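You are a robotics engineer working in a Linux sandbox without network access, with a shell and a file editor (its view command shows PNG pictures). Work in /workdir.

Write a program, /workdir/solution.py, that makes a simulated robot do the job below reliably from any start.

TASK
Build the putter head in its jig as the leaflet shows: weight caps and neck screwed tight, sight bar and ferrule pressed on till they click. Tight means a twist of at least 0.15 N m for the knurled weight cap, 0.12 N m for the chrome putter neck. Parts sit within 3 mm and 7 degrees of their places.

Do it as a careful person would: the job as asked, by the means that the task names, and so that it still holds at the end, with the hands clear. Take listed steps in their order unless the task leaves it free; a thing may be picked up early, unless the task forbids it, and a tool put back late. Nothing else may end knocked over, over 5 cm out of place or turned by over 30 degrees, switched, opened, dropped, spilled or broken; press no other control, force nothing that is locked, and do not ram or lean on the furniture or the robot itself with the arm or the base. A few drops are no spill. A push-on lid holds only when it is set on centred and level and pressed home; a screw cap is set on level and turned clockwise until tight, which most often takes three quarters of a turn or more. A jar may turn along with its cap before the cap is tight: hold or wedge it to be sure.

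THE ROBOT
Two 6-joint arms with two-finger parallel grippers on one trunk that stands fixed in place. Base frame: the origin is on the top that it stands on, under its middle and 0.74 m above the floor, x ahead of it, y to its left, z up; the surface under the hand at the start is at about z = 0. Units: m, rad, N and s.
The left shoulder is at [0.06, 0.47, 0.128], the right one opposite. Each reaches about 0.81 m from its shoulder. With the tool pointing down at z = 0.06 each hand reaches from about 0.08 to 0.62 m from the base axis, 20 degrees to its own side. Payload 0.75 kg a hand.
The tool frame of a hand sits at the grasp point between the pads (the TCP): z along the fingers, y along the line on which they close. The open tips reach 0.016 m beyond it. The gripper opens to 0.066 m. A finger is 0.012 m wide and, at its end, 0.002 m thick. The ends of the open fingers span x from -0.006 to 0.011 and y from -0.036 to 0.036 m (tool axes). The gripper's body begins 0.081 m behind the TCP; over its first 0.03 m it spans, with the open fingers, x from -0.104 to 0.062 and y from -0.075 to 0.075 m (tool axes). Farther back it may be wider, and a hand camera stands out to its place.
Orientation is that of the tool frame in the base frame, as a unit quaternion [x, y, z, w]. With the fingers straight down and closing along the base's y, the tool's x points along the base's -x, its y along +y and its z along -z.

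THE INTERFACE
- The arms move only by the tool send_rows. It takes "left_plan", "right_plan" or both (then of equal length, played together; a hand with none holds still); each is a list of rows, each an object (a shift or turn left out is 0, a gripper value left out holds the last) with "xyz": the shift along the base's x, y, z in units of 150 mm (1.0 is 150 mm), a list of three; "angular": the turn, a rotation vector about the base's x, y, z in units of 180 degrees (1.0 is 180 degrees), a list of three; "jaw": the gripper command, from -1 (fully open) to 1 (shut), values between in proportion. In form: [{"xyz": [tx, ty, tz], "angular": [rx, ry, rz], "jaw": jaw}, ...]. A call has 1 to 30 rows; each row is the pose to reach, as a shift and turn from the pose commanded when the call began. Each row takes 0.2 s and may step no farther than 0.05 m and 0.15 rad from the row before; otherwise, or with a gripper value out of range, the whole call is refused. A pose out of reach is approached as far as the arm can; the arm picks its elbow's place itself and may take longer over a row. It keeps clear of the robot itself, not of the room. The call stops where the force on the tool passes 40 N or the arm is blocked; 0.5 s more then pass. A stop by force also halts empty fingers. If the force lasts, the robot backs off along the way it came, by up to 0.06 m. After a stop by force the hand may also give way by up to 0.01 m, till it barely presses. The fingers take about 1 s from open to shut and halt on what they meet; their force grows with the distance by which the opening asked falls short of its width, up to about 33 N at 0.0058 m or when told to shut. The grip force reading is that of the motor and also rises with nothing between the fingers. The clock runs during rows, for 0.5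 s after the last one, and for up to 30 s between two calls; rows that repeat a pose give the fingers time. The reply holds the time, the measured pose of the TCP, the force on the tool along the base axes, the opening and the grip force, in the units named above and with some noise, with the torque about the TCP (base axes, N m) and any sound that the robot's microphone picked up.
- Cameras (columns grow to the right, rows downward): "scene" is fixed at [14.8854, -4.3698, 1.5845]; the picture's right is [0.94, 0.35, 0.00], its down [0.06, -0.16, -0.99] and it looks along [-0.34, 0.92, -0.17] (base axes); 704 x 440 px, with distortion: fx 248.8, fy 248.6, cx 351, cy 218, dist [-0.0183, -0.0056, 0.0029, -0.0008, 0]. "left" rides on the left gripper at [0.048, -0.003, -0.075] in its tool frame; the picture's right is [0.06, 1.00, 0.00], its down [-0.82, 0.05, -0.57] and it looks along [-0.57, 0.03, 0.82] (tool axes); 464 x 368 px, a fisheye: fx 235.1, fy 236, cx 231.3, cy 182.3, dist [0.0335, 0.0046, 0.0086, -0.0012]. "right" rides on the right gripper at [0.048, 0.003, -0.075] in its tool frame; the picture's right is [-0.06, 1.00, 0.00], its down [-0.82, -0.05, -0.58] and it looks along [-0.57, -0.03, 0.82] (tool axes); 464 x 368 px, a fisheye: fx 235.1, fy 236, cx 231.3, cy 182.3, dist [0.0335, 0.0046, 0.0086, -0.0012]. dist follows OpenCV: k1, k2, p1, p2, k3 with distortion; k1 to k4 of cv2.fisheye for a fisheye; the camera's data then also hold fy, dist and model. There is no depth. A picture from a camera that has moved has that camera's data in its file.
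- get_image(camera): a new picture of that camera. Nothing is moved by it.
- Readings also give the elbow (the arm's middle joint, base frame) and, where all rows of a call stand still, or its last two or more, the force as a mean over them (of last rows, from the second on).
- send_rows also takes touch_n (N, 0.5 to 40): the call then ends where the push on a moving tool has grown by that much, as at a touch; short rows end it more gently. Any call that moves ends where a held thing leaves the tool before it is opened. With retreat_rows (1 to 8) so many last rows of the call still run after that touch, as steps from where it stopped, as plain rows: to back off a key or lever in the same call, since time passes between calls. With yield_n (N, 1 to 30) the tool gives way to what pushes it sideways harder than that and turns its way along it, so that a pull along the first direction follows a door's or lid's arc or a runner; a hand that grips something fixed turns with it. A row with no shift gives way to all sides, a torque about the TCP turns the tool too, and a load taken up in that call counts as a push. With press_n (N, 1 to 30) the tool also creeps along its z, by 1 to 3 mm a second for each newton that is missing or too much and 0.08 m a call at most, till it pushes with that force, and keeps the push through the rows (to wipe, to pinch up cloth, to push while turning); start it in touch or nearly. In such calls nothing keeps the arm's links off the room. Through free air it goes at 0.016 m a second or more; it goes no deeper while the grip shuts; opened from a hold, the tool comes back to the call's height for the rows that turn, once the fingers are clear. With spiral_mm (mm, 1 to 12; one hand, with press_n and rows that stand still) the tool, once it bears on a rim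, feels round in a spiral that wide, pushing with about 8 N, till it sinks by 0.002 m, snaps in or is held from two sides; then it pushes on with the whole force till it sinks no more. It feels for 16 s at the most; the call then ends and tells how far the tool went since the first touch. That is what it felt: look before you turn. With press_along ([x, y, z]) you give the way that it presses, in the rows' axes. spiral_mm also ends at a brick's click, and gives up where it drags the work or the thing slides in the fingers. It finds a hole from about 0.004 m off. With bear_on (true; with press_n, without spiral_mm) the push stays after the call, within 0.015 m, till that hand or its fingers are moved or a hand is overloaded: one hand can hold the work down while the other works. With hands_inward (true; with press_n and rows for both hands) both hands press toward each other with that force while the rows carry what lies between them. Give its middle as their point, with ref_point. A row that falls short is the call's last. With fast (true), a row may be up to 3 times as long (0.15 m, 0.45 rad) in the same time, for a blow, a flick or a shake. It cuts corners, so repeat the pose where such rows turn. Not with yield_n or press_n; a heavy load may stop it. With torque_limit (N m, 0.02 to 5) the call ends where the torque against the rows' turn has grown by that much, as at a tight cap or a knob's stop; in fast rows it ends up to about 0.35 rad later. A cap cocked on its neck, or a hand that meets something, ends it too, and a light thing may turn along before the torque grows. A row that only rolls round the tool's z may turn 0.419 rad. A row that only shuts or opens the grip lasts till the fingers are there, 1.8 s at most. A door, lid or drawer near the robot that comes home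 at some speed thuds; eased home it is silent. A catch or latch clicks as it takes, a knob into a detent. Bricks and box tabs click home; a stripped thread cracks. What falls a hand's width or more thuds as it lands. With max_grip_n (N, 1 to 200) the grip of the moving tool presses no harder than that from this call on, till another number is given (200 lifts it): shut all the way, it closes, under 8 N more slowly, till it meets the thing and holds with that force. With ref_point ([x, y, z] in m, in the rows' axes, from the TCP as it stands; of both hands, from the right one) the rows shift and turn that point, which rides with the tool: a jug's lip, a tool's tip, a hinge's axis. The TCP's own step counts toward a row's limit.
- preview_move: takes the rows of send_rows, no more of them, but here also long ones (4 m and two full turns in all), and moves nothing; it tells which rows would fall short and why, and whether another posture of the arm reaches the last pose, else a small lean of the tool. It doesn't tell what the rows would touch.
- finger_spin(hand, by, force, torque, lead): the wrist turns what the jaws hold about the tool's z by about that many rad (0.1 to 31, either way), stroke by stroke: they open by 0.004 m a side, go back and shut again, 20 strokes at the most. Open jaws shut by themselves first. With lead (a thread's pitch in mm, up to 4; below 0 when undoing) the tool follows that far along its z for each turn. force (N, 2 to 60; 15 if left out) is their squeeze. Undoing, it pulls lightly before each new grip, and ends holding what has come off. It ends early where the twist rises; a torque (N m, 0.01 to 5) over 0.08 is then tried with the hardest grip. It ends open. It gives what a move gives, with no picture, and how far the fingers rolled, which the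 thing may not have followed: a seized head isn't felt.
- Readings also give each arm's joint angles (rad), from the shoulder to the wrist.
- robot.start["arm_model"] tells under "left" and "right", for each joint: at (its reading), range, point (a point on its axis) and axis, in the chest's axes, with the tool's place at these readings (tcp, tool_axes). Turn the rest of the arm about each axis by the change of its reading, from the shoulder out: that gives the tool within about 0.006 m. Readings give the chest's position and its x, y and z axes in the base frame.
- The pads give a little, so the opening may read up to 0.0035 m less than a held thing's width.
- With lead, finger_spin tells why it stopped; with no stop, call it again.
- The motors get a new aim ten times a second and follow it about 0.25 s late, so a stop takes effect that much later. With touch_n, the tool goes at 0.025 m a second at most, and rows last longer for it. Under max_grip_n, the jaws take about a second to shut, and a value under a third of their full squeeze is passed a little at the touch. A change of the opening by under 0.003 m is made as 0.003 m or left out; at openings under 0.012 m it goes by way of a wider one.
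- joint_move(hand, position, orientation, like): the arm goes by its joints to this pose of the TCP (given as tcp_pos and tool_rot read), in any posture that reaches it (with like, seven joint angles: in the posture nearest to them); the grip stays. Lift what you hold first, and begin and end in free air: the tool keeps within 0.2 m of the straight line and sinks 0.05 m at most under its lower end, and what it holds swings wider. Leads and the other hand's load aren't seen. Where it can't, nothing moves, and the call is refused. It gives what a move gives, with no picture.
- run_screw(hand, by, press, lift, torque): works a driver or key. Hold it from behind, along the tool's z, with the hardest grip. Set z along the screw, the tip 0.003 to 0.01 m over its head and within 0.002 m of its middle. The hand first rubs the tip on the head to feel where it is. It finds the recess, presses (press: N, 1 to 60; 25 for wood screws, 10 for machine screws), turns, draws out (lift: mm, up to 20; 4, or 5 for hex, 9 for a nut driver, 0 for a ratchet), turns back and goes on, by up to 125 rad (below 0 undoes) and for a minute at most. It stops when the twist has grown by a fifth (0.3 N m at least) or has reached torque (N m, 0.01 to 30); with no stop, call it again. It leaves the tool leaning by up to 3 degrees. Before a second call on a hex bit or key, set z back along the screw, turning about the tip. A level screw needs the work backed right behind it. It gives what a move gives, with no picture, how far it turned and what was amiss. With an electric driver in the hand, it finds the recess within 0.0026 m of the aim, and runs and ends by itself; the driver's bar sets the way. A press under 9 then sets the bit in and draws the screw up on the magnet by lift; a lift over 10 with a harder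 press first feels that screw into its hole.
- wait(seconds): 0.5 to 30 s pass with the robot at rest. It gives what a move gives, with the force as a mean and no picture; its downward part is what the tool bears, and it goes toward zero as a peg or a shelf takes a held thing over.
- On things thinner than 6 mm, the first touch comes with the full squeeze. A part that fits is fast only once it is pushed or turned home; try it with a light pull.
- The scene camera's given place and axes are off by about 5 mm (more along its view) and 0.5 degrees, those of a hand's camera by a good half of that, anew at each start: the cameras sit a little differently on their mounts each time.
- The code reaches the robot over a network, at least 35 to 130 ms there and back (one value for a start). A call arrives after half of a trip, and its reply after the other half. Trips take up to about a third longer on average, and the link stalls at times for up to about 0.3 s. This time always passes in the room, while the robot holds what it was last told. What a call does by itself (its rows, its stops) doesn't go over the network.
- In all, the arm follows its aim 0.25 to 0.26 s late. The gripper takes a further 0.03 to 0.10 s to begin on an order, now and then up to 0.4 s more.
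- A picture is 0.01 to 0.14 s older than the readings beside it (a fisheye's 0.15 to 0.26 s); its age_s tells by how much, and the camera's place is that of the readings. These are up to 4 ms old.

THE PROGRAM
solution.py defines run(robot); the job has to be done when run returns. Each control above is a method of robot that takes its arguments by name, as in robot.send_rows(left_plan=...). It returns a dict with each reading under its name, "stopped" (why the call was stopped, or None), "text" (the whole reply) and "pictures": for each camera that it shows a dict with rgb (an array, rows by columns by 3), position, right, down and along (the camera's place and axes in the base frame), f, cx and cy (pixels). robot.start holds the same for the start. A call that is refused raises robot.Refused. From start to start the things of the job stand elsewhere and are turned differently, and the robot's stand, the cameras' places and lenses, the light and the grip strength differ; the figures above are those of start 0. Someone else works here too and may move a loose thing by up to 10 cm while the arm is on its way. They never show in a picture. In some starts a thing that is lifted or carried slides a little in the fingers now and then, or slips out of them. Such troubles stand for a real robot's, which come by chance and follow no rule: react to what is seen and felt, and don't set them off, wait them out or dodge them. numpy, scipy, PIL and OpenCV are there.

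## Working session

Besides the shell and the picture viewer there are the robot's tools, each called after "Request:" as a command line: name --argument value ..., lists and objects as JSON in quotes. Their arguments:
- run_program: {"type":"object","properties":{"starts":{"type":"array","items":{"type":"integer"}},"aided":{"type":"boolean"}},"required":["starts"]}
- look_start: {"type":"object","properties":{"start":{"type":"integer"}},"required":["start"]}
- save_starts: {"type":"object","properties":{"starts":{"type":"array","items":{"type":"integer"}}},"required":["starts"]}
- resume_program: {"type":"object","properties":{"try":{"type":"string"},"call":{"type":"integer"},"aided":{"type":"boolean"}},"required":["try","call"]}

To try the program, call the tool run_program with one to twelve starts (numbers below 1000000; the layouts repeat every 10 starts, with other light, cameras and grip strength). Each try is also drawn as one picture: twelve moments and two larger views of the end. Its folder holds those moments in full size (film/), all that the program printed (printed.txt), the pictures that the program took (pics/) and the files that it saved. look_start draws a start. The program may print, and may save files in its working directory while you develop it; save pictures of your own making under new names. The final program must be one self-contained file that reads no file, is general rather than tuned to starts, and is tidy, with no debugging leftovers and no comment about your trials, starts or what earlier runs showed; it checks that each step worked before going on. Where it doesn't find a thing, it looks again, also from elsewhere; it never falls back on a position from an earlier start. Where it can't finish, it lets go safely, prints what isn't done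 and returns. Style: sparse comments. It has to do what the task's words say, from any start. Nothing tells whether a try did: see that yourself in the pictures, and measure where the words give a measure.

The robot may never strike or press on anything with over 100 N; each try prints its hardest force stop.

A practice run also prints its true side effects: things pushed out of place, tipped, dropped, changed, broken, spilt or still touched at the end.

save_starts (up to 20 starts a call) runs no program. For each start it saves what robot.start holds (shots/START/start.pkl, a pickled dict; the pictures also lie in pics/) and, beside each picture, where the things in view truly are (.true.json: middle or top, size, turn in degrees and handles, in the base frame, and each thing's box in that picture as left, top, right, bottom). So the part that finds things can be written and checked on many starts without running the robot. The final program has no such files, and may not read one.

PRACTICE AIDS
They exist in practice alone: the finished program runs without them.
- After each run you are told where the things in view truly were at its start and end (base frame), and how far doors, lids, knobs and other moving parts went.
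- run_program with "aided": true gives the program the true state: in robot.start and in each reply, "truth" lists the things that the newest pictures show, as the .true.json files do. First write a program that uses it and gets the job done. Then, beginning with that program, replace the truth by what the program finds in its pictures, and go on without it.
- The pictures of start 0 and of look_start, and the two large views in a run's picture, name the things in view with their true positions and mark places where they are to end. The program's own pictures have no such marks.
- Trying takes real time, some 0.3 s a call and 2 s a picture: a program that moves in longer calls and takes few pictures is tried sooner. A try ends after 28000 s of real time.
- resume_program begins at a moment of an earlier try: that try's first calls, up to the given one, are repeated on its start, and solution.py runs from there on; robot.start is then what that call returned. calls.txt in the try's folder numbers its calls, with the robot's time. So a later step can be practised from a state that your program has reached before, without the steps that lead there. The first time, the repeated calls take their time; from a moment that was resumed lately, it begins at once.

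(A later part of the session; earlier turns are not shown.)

```bash
cd /workdir && cat src/e_arm.py
```

```text
# ---------------------------------------------------------------- arms

class Failed(Exception):
    """An attempt didn't work."""


class Lost(Failed):
    """A part isn't where it was thought to be."""


class Chain:
    """Kinematics of one six-joint arm in the base frame."""
    JOINTS = [0, 1, 3, 4, 5, 6]

    def __init__(self, start, side):
        m = start["arm_model"][side]
        chest = pose(start["chest position"], np.array(start["chest axes"]).T)
        self.zero, self.range = (np.array(m[k], float)[self.JOINTS] for k in ("at", "range"))
        self.points = apply(chest, np.array(m["point"])[self.JOINTS])
        self.axes = unit(np.array(m["axis"])[self.JOINTS]) @ chest[:3, :3].T
        self.tool = chest @ pose(m["tcp"], orthogonal(np.array(m["tool_axes"]).T))
        self.upright, points, axes = self.frames(np.zeros(6))
        self.shoulder, self.wrist = points[1], apply(inv(self.upright), points[4])
        self.links = points[2] - points[1], points[4] - points[2]
        self.signs = np.sign(axes[range(6), [2, 1, 1, 2, 1, 2]])

    def frames(self, q):
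        """The tool's pose, and each joint's point and axis."""
        T, points, axes = np.eye(4), [], []
        for p, a, R in zip(self.points, self.axes, rot(self.axes * (q - self.zero)[:, None])):
            points.append(apply(T, p))
            axes.append(T[:3, :3] @ a)
            T = T @ pose(p - R @ p, R)
        return T @ self.tool, np.array(points), np.array(axes)

    def pose(self, q):
        return self.frames(q)[0]

    def jacobian(self, q):
        T, points, axes = self.frames(q)
        return T, np.vstack([np.cross(axes, T[:3, 3] - points).T, axes.T])

    def spare(self, goal):
        """How much farther the wrist could stretch."""
        return norm(np.array(self.links)).sum() - norm(apply(goal, self.wrist) - self.shoulder)

    def solve(self, goal, near=None):
        """The elbow-up joint angles that reach the goal, or None."""
        to = apply(goal, self.wrist) - self.shoulder
        d, (a, b) = norm(to), norm(np.array(self.links))
        if not 0.1 < d < a + b - 0.3 * MM:
            return None
        heading, lean = np.arctan2(to[1], to[0]), np.arctan2(norm(to[:2]), to[2])
        upper = lean - np.arccos((a * a + d * d - b * b) / (2 * a * d)) - np.arctan2(*self.links[0][[0, 2]])
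        fore = lean + np.arccos((b * b + d * d - a * a) / (2 * b * d)) - np.arctan2(*self.links[1][[0, 2]])
        hand = Rotation.from_euler("ZY", [heading, fore]).inv() * Rotation.from_matrix(goal[:3, :3] @ self.upright[:3, :3].T)
        q = np.r_[heading, upper, fore - upper, hand.as_euler("ZYZ")] * self.signs
        if near is not None:
            q = near + wrap(q - near)
        for _ in range(2):
            T, J = self.jacobian(q)
            q = q + np.linalg.solve(J.T @ J + 1e-7 * np.eye(6), J.T @ gap(goal, T))
        return q


TIP, WIDEST, DOWN = 16.15 * MM, 66 * MM, np.diag([-1.0, 1.0, -1.0])
TIPS, SCREW_TIPS = np.array([2.7 * MM, 0, TIP]), np.array([0.8 * MM, 0, TIP])
STIFFNESS, ROLL = np.array([117.0, 230.0, 230.0, 27.0, 36.0, 13.5]), np.eye(6)[5]
STILL = 0.25e-3
FINGER_POINTS = np.vstack([np.linspace(s.starts[:4], s.starts[4:8], 10).reshape(-1, 3) for s in sum(finger_solids(1), [])[:2]])
FINGER_POINTS = np.vstack([FINGER_POINTS, (FINGER_POINTS[::2] + FINGER_POINTS[1::2]) / 2])
PALM_POINTS = np.array([(x, y, z) for x in range(-100, 63, 16) for y in range(-75, 76, 15) for z in (-83, -111)
                        if abs(y) <= 30 or abs(x) <= 36] + [(x, y, -64) for x in (36, 56) for y in (-14, 0, 14)]) * MM


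def wrist_step(J, lever, span, shift):
    """The wrist's turns that shift a point level (x, y, and yaw times span), and how much each of them does."""
    wrist = np.vstack([(J[:3] + np.cross(J[3:].T, lever).T)[:2], J[5] * span])[:, 3:]
    step = np.linalg.solve(wrist.T @ wrist + 1e-5 * np.eye(3), wrist.T @ shift)
    return step, np.abs(step) * norm(wrist.T)


class Arm:
    """One arm. Its joints sag and stick, so each command leads the wanted angle by `sag` and `slack`."""

    def __init__(self, robot, side, start):
        self.robot, self.side = robot, side
        self.chain = Chain(start, side)
        self.offset, self.shift, self.slack = np.zeros(6), np.eye(4), np.zeros(6)
        self.tool = Body("tool", [])
        self.fingers, self.bodies = [], []
        for s in (1, -1):
            finger, knuckle = finger_solids(s)
            self.fingers.append(Body("finger", finger, None, self.tool))
            self.bodies += [self.fingers[-1], Body("knuckle", knuckle, None, self.fingers[-1])]
        self.camera = Body("camera", [], inv(self.chain.tool) @ camera_pose(start["pictures"][side]), self.tool)
        self.held, self.parked, self.clicked = None, False, False
        self.read(start)
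        self.aim = self.q + self.sag(self.q)

    def read(self, reply):
        q = np.array(reply[self.side + "_joint angles"], float)[Chain.JOINTS]
        T, J = self.chain.jacobian(q)
        told = pose(reply[self.side + "_tcp_pos"], Rotation.from_quat(reply[self.side + "_tool_rot"]).as_matrix())
        trust = np.array([4.0, 4.0, 4.0, 0.4, 0.4, 0.4]) ** 2
        self.q = q + np.linalg.solve((J.T * trust) @ J + np.eye(6), J.T @ (trust * gap(told, T)))
        self.force, self.torque = (np.array(reply[self.side + key], float) for key in ("_ft_force", "_wrist_torque"))
        self.width = reply[self.side + "_gripper_width"]
        self.stopped = reply["stopped"] or ("out of reach" if "hand out of reach" in reply["text"] else "")
        self.clicked |= any(sound in str(reply.get("heard")) for sound in ("snap", "click"))
        self.tool.T = self.pose(self.q)
        for s, finger in zip((1, -1), self.fingers):
            finger.T = pose((0, s * self.width / 2, 0))

    def pose(self, q):
        return self.shift @ self.chain.pose(q + self.offset)

    def jacobian(self, q):
        T, J = self.chain.jacobian(q + self.offset)
        return self.shift @ T, J

    def believe(self, T=None):
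        """Takes T as the tool's true pose hereabouts; without T, goes by the joints alone."""
        self.shift = np.eye(4) if T is None else T @ inv(self.chain.pose(self.q + self.offset))
        self.tool.T = self.pose(self.q)

    def angles(self, goal, near=None):
        """The readings at which the tool is truly at the goal, or None."""
        q = self.chain.solve(inv(self.shift) @ goal, near)
        if q is None:
            return None
        q = q - self.offset
        return q if ((q > self.chain.range[:, 0] + 0.04) & (q < self.chain.range[:, 1] - 0.04)).all() else None

    def levers(self, q):
        T, points, axes = self.chain.frames(q)
        return np.einsum("ijk,ik->ij", np.cross(np.array([points[2], points[4], T[:3, 3]]) - points[:, None], UP), axes)

    def sag(self, q):
        weights = [[0, 0, 0], [22, 31, -2], [0, 0, 36], [0, 0, 16], [0, 0, 16], [0, 0, 0]]
        return (self.levers(q) * weights).sum(1) * 1e-3

    def play(self, q):
        return np.array([4.0, 1.5 + 22.4 * abs(self.levers(q)[1, 1]), 8.8, 2.0, 2.0, 5.0]) * 1e-3

    def send(self, aims, opening=None, hold=1, pace=0.125, **options):
        """Sends joint commands as rows, cut into steps and calls of the allowed size."""
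        steps, last = [], self.aim
        for aim in aims:
            d = gap(self.chain.pose(aim), self.chain.pose(last))
            n = int(max(3.2 * norm(d[:3]), norm(d[3:]), np.abs(aim - last).max()) / pace) + 1
            steps += list(np.linspace(last, aim, n + 1)[1:])
            last = aim
        steps += [last] * hold
        for first in range(0, len(steps), 24):
            origin, rows = self.chain.pose(self.aim), []
            for aim in steps[first:first + 24]:
                d = gap(self.chain.pose(aim), origin)
                rows.append({"xyz": (d[:3] / 0.15).tolist(), "angular": (d[3:] / np.pi).tolist()})
                if opening is not None:
                    rows[-1]["jaw"] = float(np.clip(1 - 2 * opening / WIDEST, -1, 1))
            self.read(self.robot.send_rows(**{self.side + "_plan": rows}, **options))
            self.aim = aim
            if self.stopped:
                self.resync()
            if self.held and (self.width < 1.5 * MM or "left the tool" in self.stopped):
                part, self.held = self.held, None
                raise Lost(f"the {part.name} slipped out of the fingers")
            if self.stopped:
                return False
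        return True

    def resync(self):
        """Reckons the command anew from the motors' load, after the robot has changed it by itself."""
        load = self.chain.jacobian(self.q)[1].T @ np.r_[self.force, self.torque]
        self.aim, self.slack = self.q + self.sag(self.q) - load / STIFFNESS, np.zeros(6)

    def follow(self, path, touching=False, **options):
        """Runs through joint angles; in free air it then learns where the command stands."""
        aims, before = [], self.q
        last = before
        for q in path:
            stride = q - last
            slack = np.sign(stride) * self.play(q) * (np.abs(stride) > STILL)
            if not aims and np.abs(slack - self.slack).max() > 3e-3:
                aims.append(last + self.sag(last) + 0.8 * slack)
            aims.append(q + self.sag(q) + slack)
            last = q
        if not self.send(aims, **options):
            raise Failed(f"the {self.side} arm was stopped")
        self.slack = slack
        if not touching:
            play, lead = self.play(self.q), self.aim - self.q - self.sag(self.q)
            moved = np.where(np.abs(stride) > 2e-3, stride, self.q - before)
            expected = np.where(np.abs(self.q - before) > 1.5e-3, np.sign(moved) * play, np.clip(lead, -play, play))
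            self.aim = self.aim + min(0.9, 0.35 + 4 * np.abs(self.q - before).max()) * (expected - lead)

    def line(self, goal, step=0.01, **options):
        d = gap(goal, self.tool.T)
        n = int(max(norm(d[:3]) / step, norm(d[3:]) / 0.1)) + 1
        path = [self.angles(nudged(self.tool.T, d * k / n), self.q) for k in range(1, n + 1)]
        if any(q is None for q in path):
            raise Failed(f"the {self.side} arm can't reach")
        self.follow(path, **options)

    def rise(self, dz, **options):
        """Goes straight up, or as nearly so as the arm's reach lets it."""
        self.line(self.reachable(raised(self.tool.T, dz)), **options)

    def reachable(self, T):
        inward = unit((self.chain.shoulder - T[:3, 3]) * [1, 1, 0])
        return pose(T[:3, 3] + inward * max(0, 1.2 * (2 * MM - self.chain.spare(inv(self.shift) @ T))), T[:3, :3])

    def dipped(self, point, z):
        """The joint angles at which the shoulder alone has brought a point of the tool to a height."""
        T, J = self.jacobian(self.q)
        rate = J[2, 1] + np.cross(J[3:, 1], T[:3, :3] @ point)[2]
        return self.q + np.eye(6)[1] * (z - apply(T, point)[2]) / rate

    def steer(self, goal, point, within, above=0.0, span=0.0, tries=14):
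        """Moves single joints till a dip from `above` would bring the point to where the goal has it."""
        want, coarse = apply(goal, point), 0
        for k in range(tries + 1):
            high = apply(self.tool.T, point)[2] - want[2] - above
            T, J = self.jacobian(self.dipped(point, want[2]))
            lever, turn = T[:3, :3] @ point, gap(goal, T)[3:]
            miss = np.r_[(want - apply(T, point))[:2], turn[2] * span]
            astray = norm(miss[:2]) > 3 * MM or norm(turn[:2]) > 1.2 * DEG
            if k == tries or coarse > 3 or not (astray or abs(high) > 1.2 * MM or norm(miss) > within * (1 + k / tries)):
                break
            if astray or abs(high) > 1.2 * MM:
                coarse += 1
                self.line(raised(goal, above)) if astray else self.follow([self.dipped(point, want[2] + above)])
            else:
                step, effect = wrist_step(J, lever, span, miss)
                self.follow([self.q + np.r_[0, 0, 0, step * (effect >= min(0.6 * within, effect.max()))]])
        note(" steer", k, coarse, miss / MM, high / MM, turn / DEG)  # dev
        return abs(high) < 2.5 * MM and norm(miss) < 2 * MM

    def push(self, point, force, hold=2):
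        """Bears down on what stops a point of the tool, by leading each joint as far as its spring needs."""
        T, J = self.jacobian(self.q)
        lift = J[2] + np.cross(J[3:].T, T[:3, :3] @ point)[:, 2]
        return self.send([self.q + self.sag(self.q) - lift * force / STIFFNESS], hold=hold, pace=0.03)

    def wiggle(self, point, first, last):
        """Leads a point of the tool round a level spiral, from one radius (mm) to another, and back to the middle."""
        T, J = self.jacobian(self.q)
        ring = [np.array([np.cos(k * np.pi / 4), np.sin(k * np.pi / 4), 0]) * r * MM for k, r in enumerate(np.linspace(first, last, 22))]
        self.send([self.aim + np.r_[0, 0, 0, wrist_step(J, T[:3, :3] @ point, 0.1, shift)[0]] for shift in ring] + [self.aim])

    def twist(self, angle):
        """Rolls the wrist; tells the torque that then acts against a clockwise turn."""
        if not self.send([self.aim + ROLL * angle]):
            raise Failed(f"the {self.side} arm was stopped")
        return self.torque[2]

    def ease(self):
        """Takes the load off the joints where they stand."""
        self.slack = np.zeros(6)
        self.send([self.q + self.sag(self.q)], pace=0.04)

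    def open(self, width=WIDEST):
        self.held = None
        self.send([self.aim], opening=width, hold=2)

    def let_go(self, wider=8 * MM):
        self.held = None
        self.ease()
        self.open(min(WIDEST, self.width + wider))

    def look(self):
        return View(self.robot.get_image(camera=self.side)["pictures"][self.side], self.camera)

    def calibrate(self, pic):
        """Finds the camera's place on the gripper from the fingers in its picture."""
        view, nudges = View(pic, self.camera), grid(x=(7, 0.5), y=(7, 0.5), z=(6, 2))
        self.camera.T = best_fit(view, self.bodies, self.fingers, self.camera, sigma(3, 3, 3, 0.2, 0.2, 0.2), nudges, (8, 4, 3, 2), 0).T

    def outline(self, q, width):
        """Spheres (centres, radius) round the fingers with their load, the palm, the wrist, the forearm and the upper arm."""
        T, points, axes = self.chain.frames(q + self.offset)
        fingers = [(FINGER_POINTS + [0, width / 2, 0]) * [1, s, 1] for s in (1, -1)]
        fingers += [apply(self.held.T, self.held.corners)] if self.held else []
        along = np.linspace(0, 1, 24)[:, None]
        upper = rot(axes[1] * -0.197 * self.chain.signs[1]) @ (points[2] - points[1]) * 0.98
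        return [(apply(self.shift @ T, np.vstack(fingers)), 0.0), (apply(self.shift @ T, PALM_POINTS), 0.006),
                (points[4] + 0.45 * along[::3] * (T[:3, 3] - points[4]), 0.036),
                (points[2] + along * (points[4] - points[2]), 0.036), (points[1] + along * upper, 0.02)]

    def room(self, q, width, things):
        """The least gaps to the things and the table: of the fingers, of the hand, and of the arm's links."""
        groups = self.outline(q, width)
        P = np.vstack([points for points, _ in groups])
        d = np.min([P[:, 2] + 0.5 * MM] + [b.distance(P) for b in things], axis=0)
        cuts = np.cumsum([len(points) for points, _ in groups])
        gaps = [part.min() - radius for part, (_, radius) in zip(np.split(d, cuts), groups)]
        return np.array([gaps[0], min(gaps[1:3]), min(gaps[3:])])


class Bearings:
    """A Kalman filter over the arms' joint offsets and the poses of the things that they take their bearings from."""

    def __init__(self, arms, stands):
        self.slots = {thing: slice(6 * k, 6 * k + 6) for k, thing in enumerate(arms + stands)}
        self.P = np.zeros((6 * len(self.slots),) * 2)
        for arm in arms:
            J = arm.chain.jacobian(arm.chain.solve(pose(arm.chain.shoulder * [1, 0.3, 0] + [0.25, 0, 0.05], DOWN)))[1][:3]
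            known = np.diag(1 / np.array([0.025, 0.012, 0.015, 0.045, 0.025, 0.045]) ** 2) + J.T @ J / 0.005 ** 2
            self.P[self.slots[arm], self.slots[arm]] = np.linalg.inv(known)
        for a in stands:
            for b in stands:
                self.P[self.slots[a], self.slots[b]] = sigma(9, 9) + (a is b) * sigma(4, 4, rz=1.5)

    def forget(self, stand, xy=10, yaw=4):
        slot = self.slots[stand]
        self.P[slot], self.P[:, slot] = 0, 0
        self.P[slot, slot] = sigma(xy, xy, rz=yaw)

    def link(self, arm, stand):
        T, J = arm.jacobian(arm.q)
        H = np.zeros((6, len(self.P)))
        H[:, self.slots[arm]], H[:, self.slots[stand]] = J, -np.eye(6)
        H[:3, self.slots[stand].stop - 1] = np.cross(T[:3, 3] - stand.T[:3, 3], UP)
        return H

    def spread(self, arm, stand):
        """The covariance of the tool's pose as seen from the stand."""
        H = self.link(arm, stand)
        return H @ self.P @ H.T + sigma(1, 1, 1, 0.25, 0.25, 0.25)

    def update(self, arm, stand, match):
        miss, before = gap(match.T, arm.chain.pose(arm.q + arm.offset)), stand.T
        if miss @ np.linalg.solve(self.spread(arm, stand) + match.spread, miss) > 60:
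            note("  FORGET", stand.name, show6(miss))  # dev
            self.forget(stand)
        H = self.link(arm, stand)
        gain = self.P @ H.T @ np.linalg.inv(self.spread(arm, stand) + match.spread)
        self.P = self.P - gain @ H @ self.P
        for thing, slot in self.slots.items():
            if isinstance(thing, Arm):
                thing.offset = thing.offset + gain[slot] @ miss
                thing.believe()
            elif thing.parent is None:
                thing.T = nudged(thing.T, gain[slot] @ miss * [1, 1, 0, 0, 0, 1])
        arm.believe(stand.T @ inv(before) @ match.T)
```

```bash
cd /workdir && cat src/f_cell.py
```

```text
# ---------------------------------------------------------------- ways to hold each part

# Where the fingertips go in the part's frame (mm), the heading of the closing line (degrees), the width there.
GRIPS = {
    "frame": [((0, -12, 7), 0, 13.6)],
    "damper": [((0, 0, 8), 90, 10), ((0, 0, 8), 0, 40)],
    "face insert": [((0, 0, 15), 90, 4)],
    "brass ring": [((0, 0, 2), 0, 26)],
    "red ring": [((0, 0, 2), 0, 26)],
    "weight cap": [((0, 0, 3), 0, 24)],
    "crown plate": [((0, 24, 1), 0, 34)],
    "sight bar": [((0, 0, 5), 0, 10), ((0, 0, 5), 90, 54)],
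    "neck": [((0, 0, 3), 0, 16)],
    "ferrule": [((0, 0, 5), 0, 14)],
}
# The turns (degrees about x, y) by which a part can come to lie otherwise than upright.
LYING = {"damper": [(90, 0)], "face insert": [(90, 0)], "sight bar": [(0, 90), (0, -90), (0, 180)],
         "brass ring": [(90, 0)], "red ring": [(90, 0)], "weight cap": [(90, 0), (180, 0)],
         "neck": [(0, 93.6)], "ferrule": [(90, 0)]}
UPRIGHT = (0, 0)
REVERSIBLE = ("damper", "face insert", "sight bar")
SCREWED = ("weight cap", "neck")
LEANS, TIPPING = (0, -12, 12, -20, 20, -28, 28, -35, 35, -42, 42), (-40, -44, 48)
HOVER = 0.045


class Hold:
    """The tool's pose in the frame of the part that it grips."""

    def __init__(self, T, width, lean, cost):
        self.T, self.width, self.lean = T, width, lean
        self.cost = cost + 0.08 * abs(lean) + 0.5 * (lean > 0) + 0.7 * (lean != 0)


def pointing(closing, lean):
    """Fingers down, closing along a heading; a positive lean lowers the camera's side (degrees)."""
    return rot(UP * (closing - 90) * DEG) @ rot([0, -lean * DEG, 0]) @ DOWN


def holds(name, leans=LEANS, grips=None):
    found = []
    for k, (tips, closing, width) in enumerate(grips or GRIPS[name]):
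        for flip, lean in product((0,) if name in ROUND else (0, 180), leans):
            R, place = pointing(closing + flip, lean), (np.array(tips) + UP * 5 * abs(np.sin(lean * DEG))) * MM
            found.append(Hold(pose(place - R @ (SCREW_TIPS if name in SCREWED and not lean else TIPS), R), width * MM, lean, 0.7 * k))
    return found


def middle_holds(part, leans):
    """Holds round the middle of a part, whichever way it lies."""
    body, found = Body(part.name, part.solids, resting(part, posture(part))), []
    for closing in (0, 90, 180, 270):
        axis = rot(UP * closing * DEG)[:, 0]
        width = 2 * (0.1 - cast([body], body.middle() + 0.1 * axis, -axis[None])[0][0])
        for lean, depth in product(leans, (3, 1, -1)) if width < 0.056 else ():
            R = pointing(closing, lean)
            found.append(Hold(inv(body.T) @ pose(body.middle() - R @ (TIPS - UP * depth * MM), R), width, lean, 0.4 * (3 - depth)))
    return found


def likenesses(name, T):
    """The poses that are as good as T, with a slight liking for T itself."""
    turns = range(0, 360, 60 if name == "neck" else 30) if name in ROUND else (0, 180) if name in REVERSIBLE else (0,)
    return [(T @ at_mm(0, 0, 0, a), 0.5 * (name in REVERSIBLE and a > 0)) for a in turns]


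def postures(part):
    return [UPRIGHT] + LYING.get(part.name, [])


def posture(part):
    return max(postures(part), key=lambda turn: rot(np.r_[turn, 0] * DEG)[2] @ part.world()[2, :3])


def respun(part):
    """The part's pose; if it is round and on its side, rolled so that it can be tipped about a level axis."""
    T, up = part.T, rot(np.r_[(postures(part) * 2)[1], 0] * DEG)[2]
    roll = np.arctan2(T[2, 1], T[2, 0]) - np.arctan2(up[1], up[0])
    return T @ flat(0, 0, 0, roll) if part.name in ROUND and abs(T[2, 2]) < 0.75 else T


def resting(body, turn=UPRIGHT):
    """The body's pose when it lies turned like this on the table, with its middle over the origin."""
    R = rot(np.r_[turn, 0] * DEG)
    P = body.corners @ R.T
    return pose(-np.r_[(P.min(0) + P.max(0))[:2] / 2, P[:, 2].min()], R)


# ---------------------------------------------------------------- the work cell

class Cell:
    """The arms among the things on the table: where these are, and how to get about."""

    def __init__(self, robot):
        self.robot, self.kit = robot, Kit()
        self.arms = [Arm(robot, side, robot.start) for side in ("right", "left")]
        self.fixtures = [self.kit.leaflet, Body("mast", [Cylinder(0, 0, 50, 0, 700, BLACK)])]
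        self.bases = [Body("base", [Cylinder(0, 0, 115, 0, 25, BLACK)], flat(*arm.chain.shoulder[:2])) for arm in self.arms]
        self.landmarks = self.kit.stands + [self.kit.plate]
        self.bearings = Bearings(self.arms, self.landmarks)
        self.missing, self.unconfirmed, self.mirages, self.tried = set(), set(), [], []

    def busy(self):
        return min(self.arms, key=lambda arm: arm.parked)

    def things(self, *but):
        return [b for b in self.kit.bodies if b not in self.missing and b not in but]

    def scene(self, arm):
        return self.things() + [self.kit.leaflet] + arm.bodies

    def family(self, body):
        return [b for b in self.things() if b.rides_on(body)]

    def obstacles(self, *but):
        return self.things(*but) + self.fixtures + self.bases

    def survey(self):
        kit, pic = self.kit, self.robot.start["pictures"]["scene"]
        for arm in self.arms:
            arm.calibrate(self.robot.start["pictures"][arm.side])
        view = View(pic, Body("camera", [], camera_pose(pic)))
        plan = Plan(view, [], (0.3, 0), np.array([0.42, 0.7]), 0.004, 0.01)
        for stand in kit.stands:
            family, found = self.family(stand), []
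            for stand.T in sightings(plan, family, np.arange(0, 360, 7.5) * DEG, 4):
                found.append(fit(view, family, family, stand, sigma(6, 6, rz=5), reaches=(7, 4, 2)))
            stand.T = max(found, key=lambda m: m.share).T
            note("survey", stand.name, [m.share for m in found], show(stand.T))  # dev
        kit.leaflet.T, _ = leaflet_pose([Plan(view, kit.bodies, (0.45, 0), np.array([0.6, 0.8]), 0.005)], kit.jig.T[:2, 3])
        kit.leaflet.attach(kit.jig)

    # ------------------------------------------------------------ planning

    def nearby(self, T, *but):
        return [b for b in self.obstacles(*but) if b in self.fixtures or norm(b.world()[:2, 3] - T[:2, 3]) < 0.3]

    def effort(self, arm, T, width, part, stretch=6 * MM):
        """How awkward it is to come down to this tool pose; infinite where it can't be done."""
        spare = min(arm.chain.spare(T), arm.chain.spare(raised(T, HOVER)))
        q = arm.angles(T) if spare > stretch else None
        if q is None or abs(q[5]) > 2.8 or q[4] < 0.25:
            return np.inf
        fingers, hand, links = arm.room(q, width + 5 * MM, self.nearby(T, part))
        own = norm((apply(T, PALM_POINTS) - arm.chain.shoulder)[:, :2]).min() - 0.083
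        if fingers < 0.3 * MM or hand < -3 * MM or links < -20 * MM or own < 0:
            return np.inf
        failures = sum(norm(gap(T, old) * [1, 1, 1, 0.03, 0.03, 0.03]) < 0.006 for old in self.tried)
        tight = sum(3 * max(0, 1 - d / 0.03) ** 2 for d in (min(hand, links), spare, 2 * own)) + 20 * (links < -10 * MM)
        return 2 / (1 + fingers / MM) + tight + 0.2 * q[5] ** 2 + 2 * failures

    def easiest(self, arm, hold, part, poses):
        return min(((self.effort(arm, T @ hold.T, hold.width, part) + cost, T) for T, cost in poses), key=lambda c: c[0])

    def carry_plan(self, part, choices, starts, ends, limit=np.inf):
        """The cost, arm, hold, start and end of the easiest carry from one of some poses to one of some others."""
        best = (limit,)
        for hold, arm in product(sorted(choices, key=lambda h: h.cost), self.arms) if ends else ():
            if hold.cost < best[0]:
                first, start = self.easiest(arm, hold, part, starts)
                if hold.cost + first < best[0]:
                    second, end = self.easiest(arm, hold, part, ends)
                    if hold.cost + first + second < best[0]:
                        best = (hold.cost + first + second, arm, hold, start, end)
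        return best

    def free_spots(self, part, arms, count=3, ample=0.04):
        """Bare places on the table that these arms reach."""
        P = np.array([(x, y, 0.004) for x in np.arange(0.06, 0.5, 0.02) for y in np.arange(-0.4, 0.4, 0.02)])
        size = norm(apply(resting(part, posture(part)), part.corners)[:, :2]).max()
        room = np.min([b.distance(P) for b in self.obstacles(part)], axis=0) - size
        spare = np.min([[arm.chain.spare(pose(p + UP * HOVER, DOWN)) for p in P] for arm in arms], axis=0)
        score = np.minimum(room, ample) + np.minimum(spare, ample) - 0.1 * norm(P - self.kit.jig.T[:3, 3])
        score[(room < 0.012) | (self.fixtures[1].distance(P) < 0.1)] = -np.inf
        spots = []
        while len(spots) < count and score.max() > -np.inf:
            spots.append(P[score.argmax()] * [1, 1, 0])
            score[norm(P - spots[-1]) < 0.05] = -np.inf
        return spots

    def next_carry(self, part, goal):
        """The arm, hold, start and end of the next carry, and whether it ends at the goal or on the table."""
        turn, direct = posture(part), False
        starts = likenesses(part.name, part.world())[:None if part.name in ROUND and max(turn) % 180 == 0 else 1]
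        steady = part.parent in (None, self.kit.board, self.kit.rest) and tilt_of(part.world()) < 2 * DEG
        if turn != UPRIGHT:
            plan = self.tipping_plan(part, starts, turn)
        elif steady or part is self.kit.insert:
            plan, direct = self.placing_plan(part, starts, goal)
        else:
            plan = None
        if not plan and turn == UPRIGHT and part is not self.kit.insert:
            spots = sum((self.free_spots(part, [arm], 2) for arm in self.arms), [])
            ends = [(flat(*P, yaw * DEG) @ resting(part), 0) for P in spots for yaw in range(0, 360, 45)]
            plan, direct = self.carry_plan(part, holds(part.name) + middle_holds(part, LEANS[:5]), starts, ends)[1:], False
        if not plan:
            raise Failed(f"no arm reaches the {part.name} and its place")
        note("plan", part.name, turn, plan[0].side, "lean", plan[1].lean, "w", plan[1].width / MM, direct, show(plan[2] @ plan[1].T), show(plan[3] @ plan[1].T))  # dev
        return *plan, direct

    def placing_plan(self, part, starts, goal):
        """The carry to the goal, or the first of two by way of the table where that is much easier."""
        choices, ends = holds(part.name), likenesses(part.name, goal)
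        cost, *plan = self.carry_plan(part, choices, starts, ends)
        direct = True
        for P in self.free_spots(part, self.arms) if cost > 5 and part is not self.kit.insert else ():
            for yaw in (0,) if part.name in ROUND else (0, 90, 180, 270):
                stop = likenesses(part.name, flat(*P, yaw_of(goal) + yaw * DEG) @ resting(part))[:len(starts)]
                second = self.carry_plan(part, choices, stop, ends, cost - 3)
                first = self.carry_plan(part, choices, starts, stop, cost - 3 - second[0]) if len(second) > 1 else second
                if len(first) > 1:
                    cost, plan, direct = first[0] + second[0] + 3, first[1:], False
        return plan, direct

    def tipping_plan(self, part, starts, turn):
        """The carry that tips a fallen part a quarter turn toward upright, or takes it to where there is room for that."""
        after = resting(part, tuple(a // 2 for a in turn) if max(turn) == 180 else UPRIGHT)
        spots = sum((self.free_spots(part, [arm], 3, 0.09) for arm in self.arms), [])
        places = [flat(*P, yaw * DEG) for P in spots for yaw in range(0, 360, 30)]
        tipping = [h for h in middle_holds(part, TIPPING) if (after @ h.T)[2, 2] < -0.5]
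        cost, *plan = self.carry_plan(part, tipping, starts, [(raised(T @ after, MM), 0) for T in places], 16)
        if plan or not tipping:
            return plan
        stops = [T @ resting(part, turn) for T in places]
        ready = [min(self.effort(arm, T @ h.T, h.width, part) + h.cost for arm in self.arms for h in tipping[::3]) for T in stops]
        ends = sorted(zip(stops, ready), key=lambda end: end[1])[:12]
        return self.carry_plan(part, middle_holds(part, LEANS[:7]), starts, ends)[1:]

    # ------------------------------------------------------------ moving about

    def climb(self, arm, q):
        """Joint angles from q straight up, till the hand and its load are above all that stands close by."""
        T, P = arm.pose(q), arm.outline(q, arm.width)[0][0]
        low = np.vstack([P[P[:, 2] < P[:, 2].min() + 0.015], apply(T, TIPS)])
        tops = np.vstack([apply(b.world(), b.corners) for b in self.things(arm.held)])
        close = norm(tops[:, None, :2] - low[:, :2]).min(1) < 0.02
        need, path = tops[close, 2].max(initial=0) + 0.008 - low[:, 2].min(), [q]
        for dz in np.arange(0.01, need + 0.009, 0.01):
            step = arm.angles(arm.reachable(raised(T, dz)), path[-1])
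            path += [] if step is None else [step]
        return path

    def route(self, arm, goal):
        """Joint angles from here to the goal's, lifted so that the hand clears everything on the way."""
        up, down = self.climb(arm, arm.q), self.climb(arm, goal)[::-1]
        begin, end, things, best = up[-1], down[0], self.obstacles(arm.held), (-np.inf, None)
        for lift, pull in ((0, 0), (0.015, 0), (0.03, 0), (0.06, 0.03), (0.1, 0.06), (0.16, 0.1), (0.24, 0.12)):
            path = []
            for k in np.linspace(0, 1, int(np.abs(end - begin).max() / 0.1) + 5)[1:-1]:
                step = begin + k * (end - begin)
                T, arch = arm.pose(step), min(1.0, 4 * k, 4 * (1 - k))
                T[2, 3] = max(T[2, 3], arm.pose(begin)[2, 3] * (1 - k) + arm.pose(end)[2, 3] * k) + lift * arch
                T[:3, 3] += unit((arm.chain.shoulder - T[:3, 3]) * [1, 1, 0]) * pull * arch
                lifted = arm.angles(arm.reachable(T), step)
                path.append(step if lifted is None else lifted)
            checks = np.vstack([np.linspace(a, b, 3)[1:] for a, b in zip([begin] + path, path + [end])])
            room = np.array([arm.room(c, arm.width, things) for c in checks])
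            margin = (room - np.minimum(0.02, np.linspace(room[0], room[-1], len(room)) - 0.004)).min()
            if margin > best[0]:
                best = (margin, path)
            if margin >= 0:
                break
        note("route", arm.side, lift, best[0] / MM, room.min() / MM, len(up), len(down))  # dev
        return up[1:] + best[1] + down

    def travel(self, arm, goal, opening=None):
        other = self.arms[arm is self.arms[0]]
        if not other.parked:
            self.park(other)
        if norm(goal[:3, 3] - arm.tool.T[:3, 3]) > 0.06:
            arm.believe()
        q, arm.parked = arm.angles(arm.reachable(goal)), False
        if q is None:
            raise Failed(f"the {arm.side} arm can't reach")
        arm.follow(self.route(arm, q), opening=opening, hold=2)

    def park(self, arm):
        outward = np.sign(arm.chain.shoulder[1])
        T = pose(arm.chain.shoulder * [1, 1, 0] + [0.27, 0.1 * outward, 0.2], rot(UP * 0.35 * outward) @ DOWN)
        arm.follow(self.route(arm, arm.angles(T)))
        arm.parked = True

    # ------------------------------------------------------------ seeing

    def landmark(self, P):
        """The thing on the table, if any, that an arm can take its bearings from near this point."""
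        lying = [b for b in self.landmarks if b.parent is None and b not in self.missing]
        nearest = min(lying, key=lambda b: b.distance(P))
        return nearest if nearest.distance(P) < 0.06 else None

    def orient(self, arm, view, stand):
        """Corrects the arm's pose by a stand in its picture; tells whether the stand was seen."""
        marks, scene, spread = self.family(stand), self.scene(arm), self.bearings.spread(arm, stand)
        match = fit(view, scene, marks, arm.tool, spread, reaches=(5, 3, 2))
        if match.share < 0.45 or np.trace(spread[:3, :3]) > 0.005 ** 2:
            nudges = grid(x=(30, 3), y=(30, 3), z=(8, 4), rz=(6, 3))
            match = best_fit(view, scene, marks, arm.tool, spread + sigma(8, 8, rz=2), nudges, (8, 5, 3, 2), 0.04)
        note("orient", arm.side, stand.name, match.share, show6(gap(match.T, arm.tool.T)), "global", show6(gap(match.T, arm.chain.pose(arm.q + arm.offset))))  # dev
        if match.share > 0.35:
            self.bearings.update(arm, stand, match)
        return match.share > 0.35

    def locate(self, arm, part, reach):
        """Looks where a part is thought to lie and corrects its place."""
        view, stand = arm.look(), self.landmark(part.middle())
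        seen = self.orient(arm, view, stand) if stand else False
        if stand is not part:
            nudges = grid(x=(reach, 1 + reach / 48), y=(reach, 1 + reach / 48))
            match = best_fit(view, self.scene(arm), [part], part, sigma(2, 2, rz=3), nudges, loyalty=0.1)
            note("locate", part.name, match.share, show6(gap(match.T, part.T)))  # dev
            seen = match.share > 0.42
            part.T = match.T if seen else part.T
        snap(arm, "locate " + part.name)  # dev
        return seen

    def check_hold(self, arm, view):
        """Corrects the held part's pose for any sliding in the fingers, which is mostly downward."""
        part, scene = arm.held, self.scene(arm)
        swing = 0.2 if part.name in ROUND and part is not self.kit.neck else 3
        down = np.r_[-arm.tool.T[2, :3], 0, 0, 0]
        nudges = grid(z=(8, 1), ry=(15, 3) if swing > 1 else 0)
        nudges = nudges * [1, 1, 0, 1, 1, 1] + np.outer(nudges[:, 2], down)
        spread = sigma(0.1 * swing, 0.3, 0, 0.2, swing, 0.2) + np.outer(down, down) * MM ** 2
        match = best_fit(view, scene, [part], part, spread, nudges, loyalty=0.1)
        note("hold", part.name, match.share, show6(gap(match.T, part.T)), arm.width / MM)  # dev
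        if match.share < 0.45:
            nudges = grid(x=(6, 1), z=(8, 1), ry=(15, 3) if swing > 1 else 0)
            slid = best_fit(view, scene, [part], part, sigma(2, 0.3, 3, 0.3, 2 * swing, 0.3), nudges)
            note(" slid?", slid.share, show6(gap(slid.T, part.T)))  # dev
            match = slid if slid.share > match.share + 0.15 else match
        part.T = match.T if match.share > 0.35 else part.T

    def vantage(self, centre, heading, ahead=0.04, height=0.1):
        """An arm and a tool pose from which its camera looks down on a point."""
        options = []
        for arm, turn, lean, back in product(self.arms, np.arange(-180, 180, 30) * DEG, (0, 20 * DEG), (0, 0.05, 0.1)):
            inward = unit((arm.chain.shoulder - centre) * [1, 1, 0])
            T = flat(*centre[:2] + back * inward[:2], height, turn) @ pose((ahead - 0.2 * lean, 0, 0), pointing(90, lean / DEG))
            cost = self.effort(arm, raised(T, -0.02), WIDEST, None) + 30 * back + 2 * lean
            options.append((cost + 1.5 * abs(wrap(turn - heading)) + 2 * arm.parked, arm, T))
        cost, arm, T = min(options, key=lambda o: o[0])
        return (arm, T) if cost < 20 else (None, None)

    def shot(self, centre, turn, *place):
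        """A picture of a point with the hand turned on by an angle, and the hand as it stood then; None if out of reach."""
        arm, T = self.vantage(centre, yaw_of(self.busy().tool.T @ pose(R=DOWN)) + turn * DEG, *place)
        if arm is None:
            return None
        self.travel(arm, T, WIDEST)
        view, stand = arm.look(), self.landmark(centre * [1, 1, 0])
        if stand:
            self.orient(arm, view, stand)
        view.camera, *hand = [Body(b.name, b.solids, b.world()) for b in [arm.camera] + arm.bodies]
        for body in [view.camera] + hand:
            body.attach(stand)
        snap(arm, "shot")  # dev
        return view, hand + [self.kit.leaflet]

    def guesses(self, shot, part, centre, half):
        """Poses in which a part would cover the likeliest patches of a picture, round a point."""
        (view, hiders), things, found = shot, self.things(), []
        plan = Plan(view, hiders, centre, half, 0.0012, 0.015, things + hiders)
        for turn in postures(part):
            part.T = resting(part, turn)
            spins = np.arange(0, 1 if part.name in ROUND and max(turn) % 180 == 0 else 360, 12) * DEG
            rise = UP * 1.5 * part.middle()[2]
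            for part.T in sightings(plan, [part], spins, 3, 0.2):
                seen = part.middle() * [1, 1, 0] + UP * plan.z
                ray = unit(seen - view.eye())
                foot = view.eye() - rise + ray * cast(things, view.eye() - rise, ray[None])[0]
                part.T = pose(foot - seen * [1, 1, 0]) @ part.T
                found += beds(part, things, view.eye())
        return found

    def likelihood(self, shot, part, reach):
        """Fits a missing part to a picture near where it is put; tells how well it is seen there."""
        view, scene, part.T = shot[0], self.things() + shot[1], respun(part)
        tilt = 4 * (np.abs(part.T[2, :3] - resting(part, posture(part))[2, :3]).max() > 0.02)
        nudges = grid(x=(reach, 1), y=(reach, 1), rz=(8, 4) if reach > 4 else 0)
        match = best_fit(view, scene + [part], [part], part, sigma(reach, reach, tilt / 4, tilt, tilt, 2 * reach), nudges, (5, 3, 2), 0)
        part.T = match.T
        part.T = respun(part)
        return match.share * presence(view, scene, part)

    def rank(self, shots, part, poses):
        """Scores and poses, best first, fitted to the first picture and checked in the others."""
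        ranked = []
        for part.T in poses:
            scores, T, middle = [self.likelihood(shots[0], part, 6)], part.T, part.middle()
            for shot in shots[1:] if scores[0] > 0.1 else ():
                scores.append(self.likelihood(shot, part, 4) * np.exp(-0.5 * (norm(part.middle() - middle) / 0.004) ** 2))
                part.T = T
            doubts = sum(norm(middle - P) < 0.004 and posture(part) == turn for P, turn in self.mirages)
            ranked.append((sum(scores) / len(shots) * 0.6 ** doubts * (1 if posture(part) == UPRIGHT else 0.9), T))
            note("  rank", part.name, posture(part), show(T), middle / MM, scores, doubts)  # dev
        return sorted(ranked, key=lambda r: -r[0])

    def find(self, part, hints=()):
        """Looks for a missing part, first where it was last and then farther off, and confirms it from another side."""
        last, part.parent = part.middle() * [1, 1, 0], None
        around = [np.array([x, y, 0]) for x in (0.12, 0.3, 0.45) for y in np.arange(-0.6, 0.61, 0.2)]
        around.sort(key=lambda P: norm(P - last))
        for centre, turn, height in [(last, 0, 0.1), (last, 180, 0.1), (last, 90, 0.14)] + [(P, 0, 0.16) for P in around[:14]]:
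            first = self.shot(centre, turn, 0.04, height)
            near = [T for T in hints if norm(T[:2, 3] - centre[:2]) < 0.1]
            ranked = self.rank([first], part, self.guesses(first, part, centre, 0.16) + near) if first else [(0, None)]
            if ranked[0][0] < 0.15:
                continue
            part.T = ranked[0][1]
            centre = part.middle()
            second = self.shot(centre, 120, -0.015, 0.085)
            if second:
                poses = self.guesses(second, part, centre, 0.05) + [T for _, T in ranked[:3]] + near
                ranked = self.rank([second, first], part, poses)
            score, part.T = ranked[0]
            note("find", part.name, score, posture(part), show(part.T))  # dev
            snap(self.busy(), "find " + part.name)  # dev
            if score > 0.22:
                things = self.things()
                under = cast(things, part.middle() + UP, -UP[None])[3][0]
                part.attach(things[under] if under >= 0 else None)
                self.missing.discard(part)
                self.unconfirmed.add(part)
                if part in self.landmarks:
                    self.bearings.forget(part)
                return
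        part.T = pose(last)
        raise Failed(f"the {part.name} is nowhere to be seen")
```

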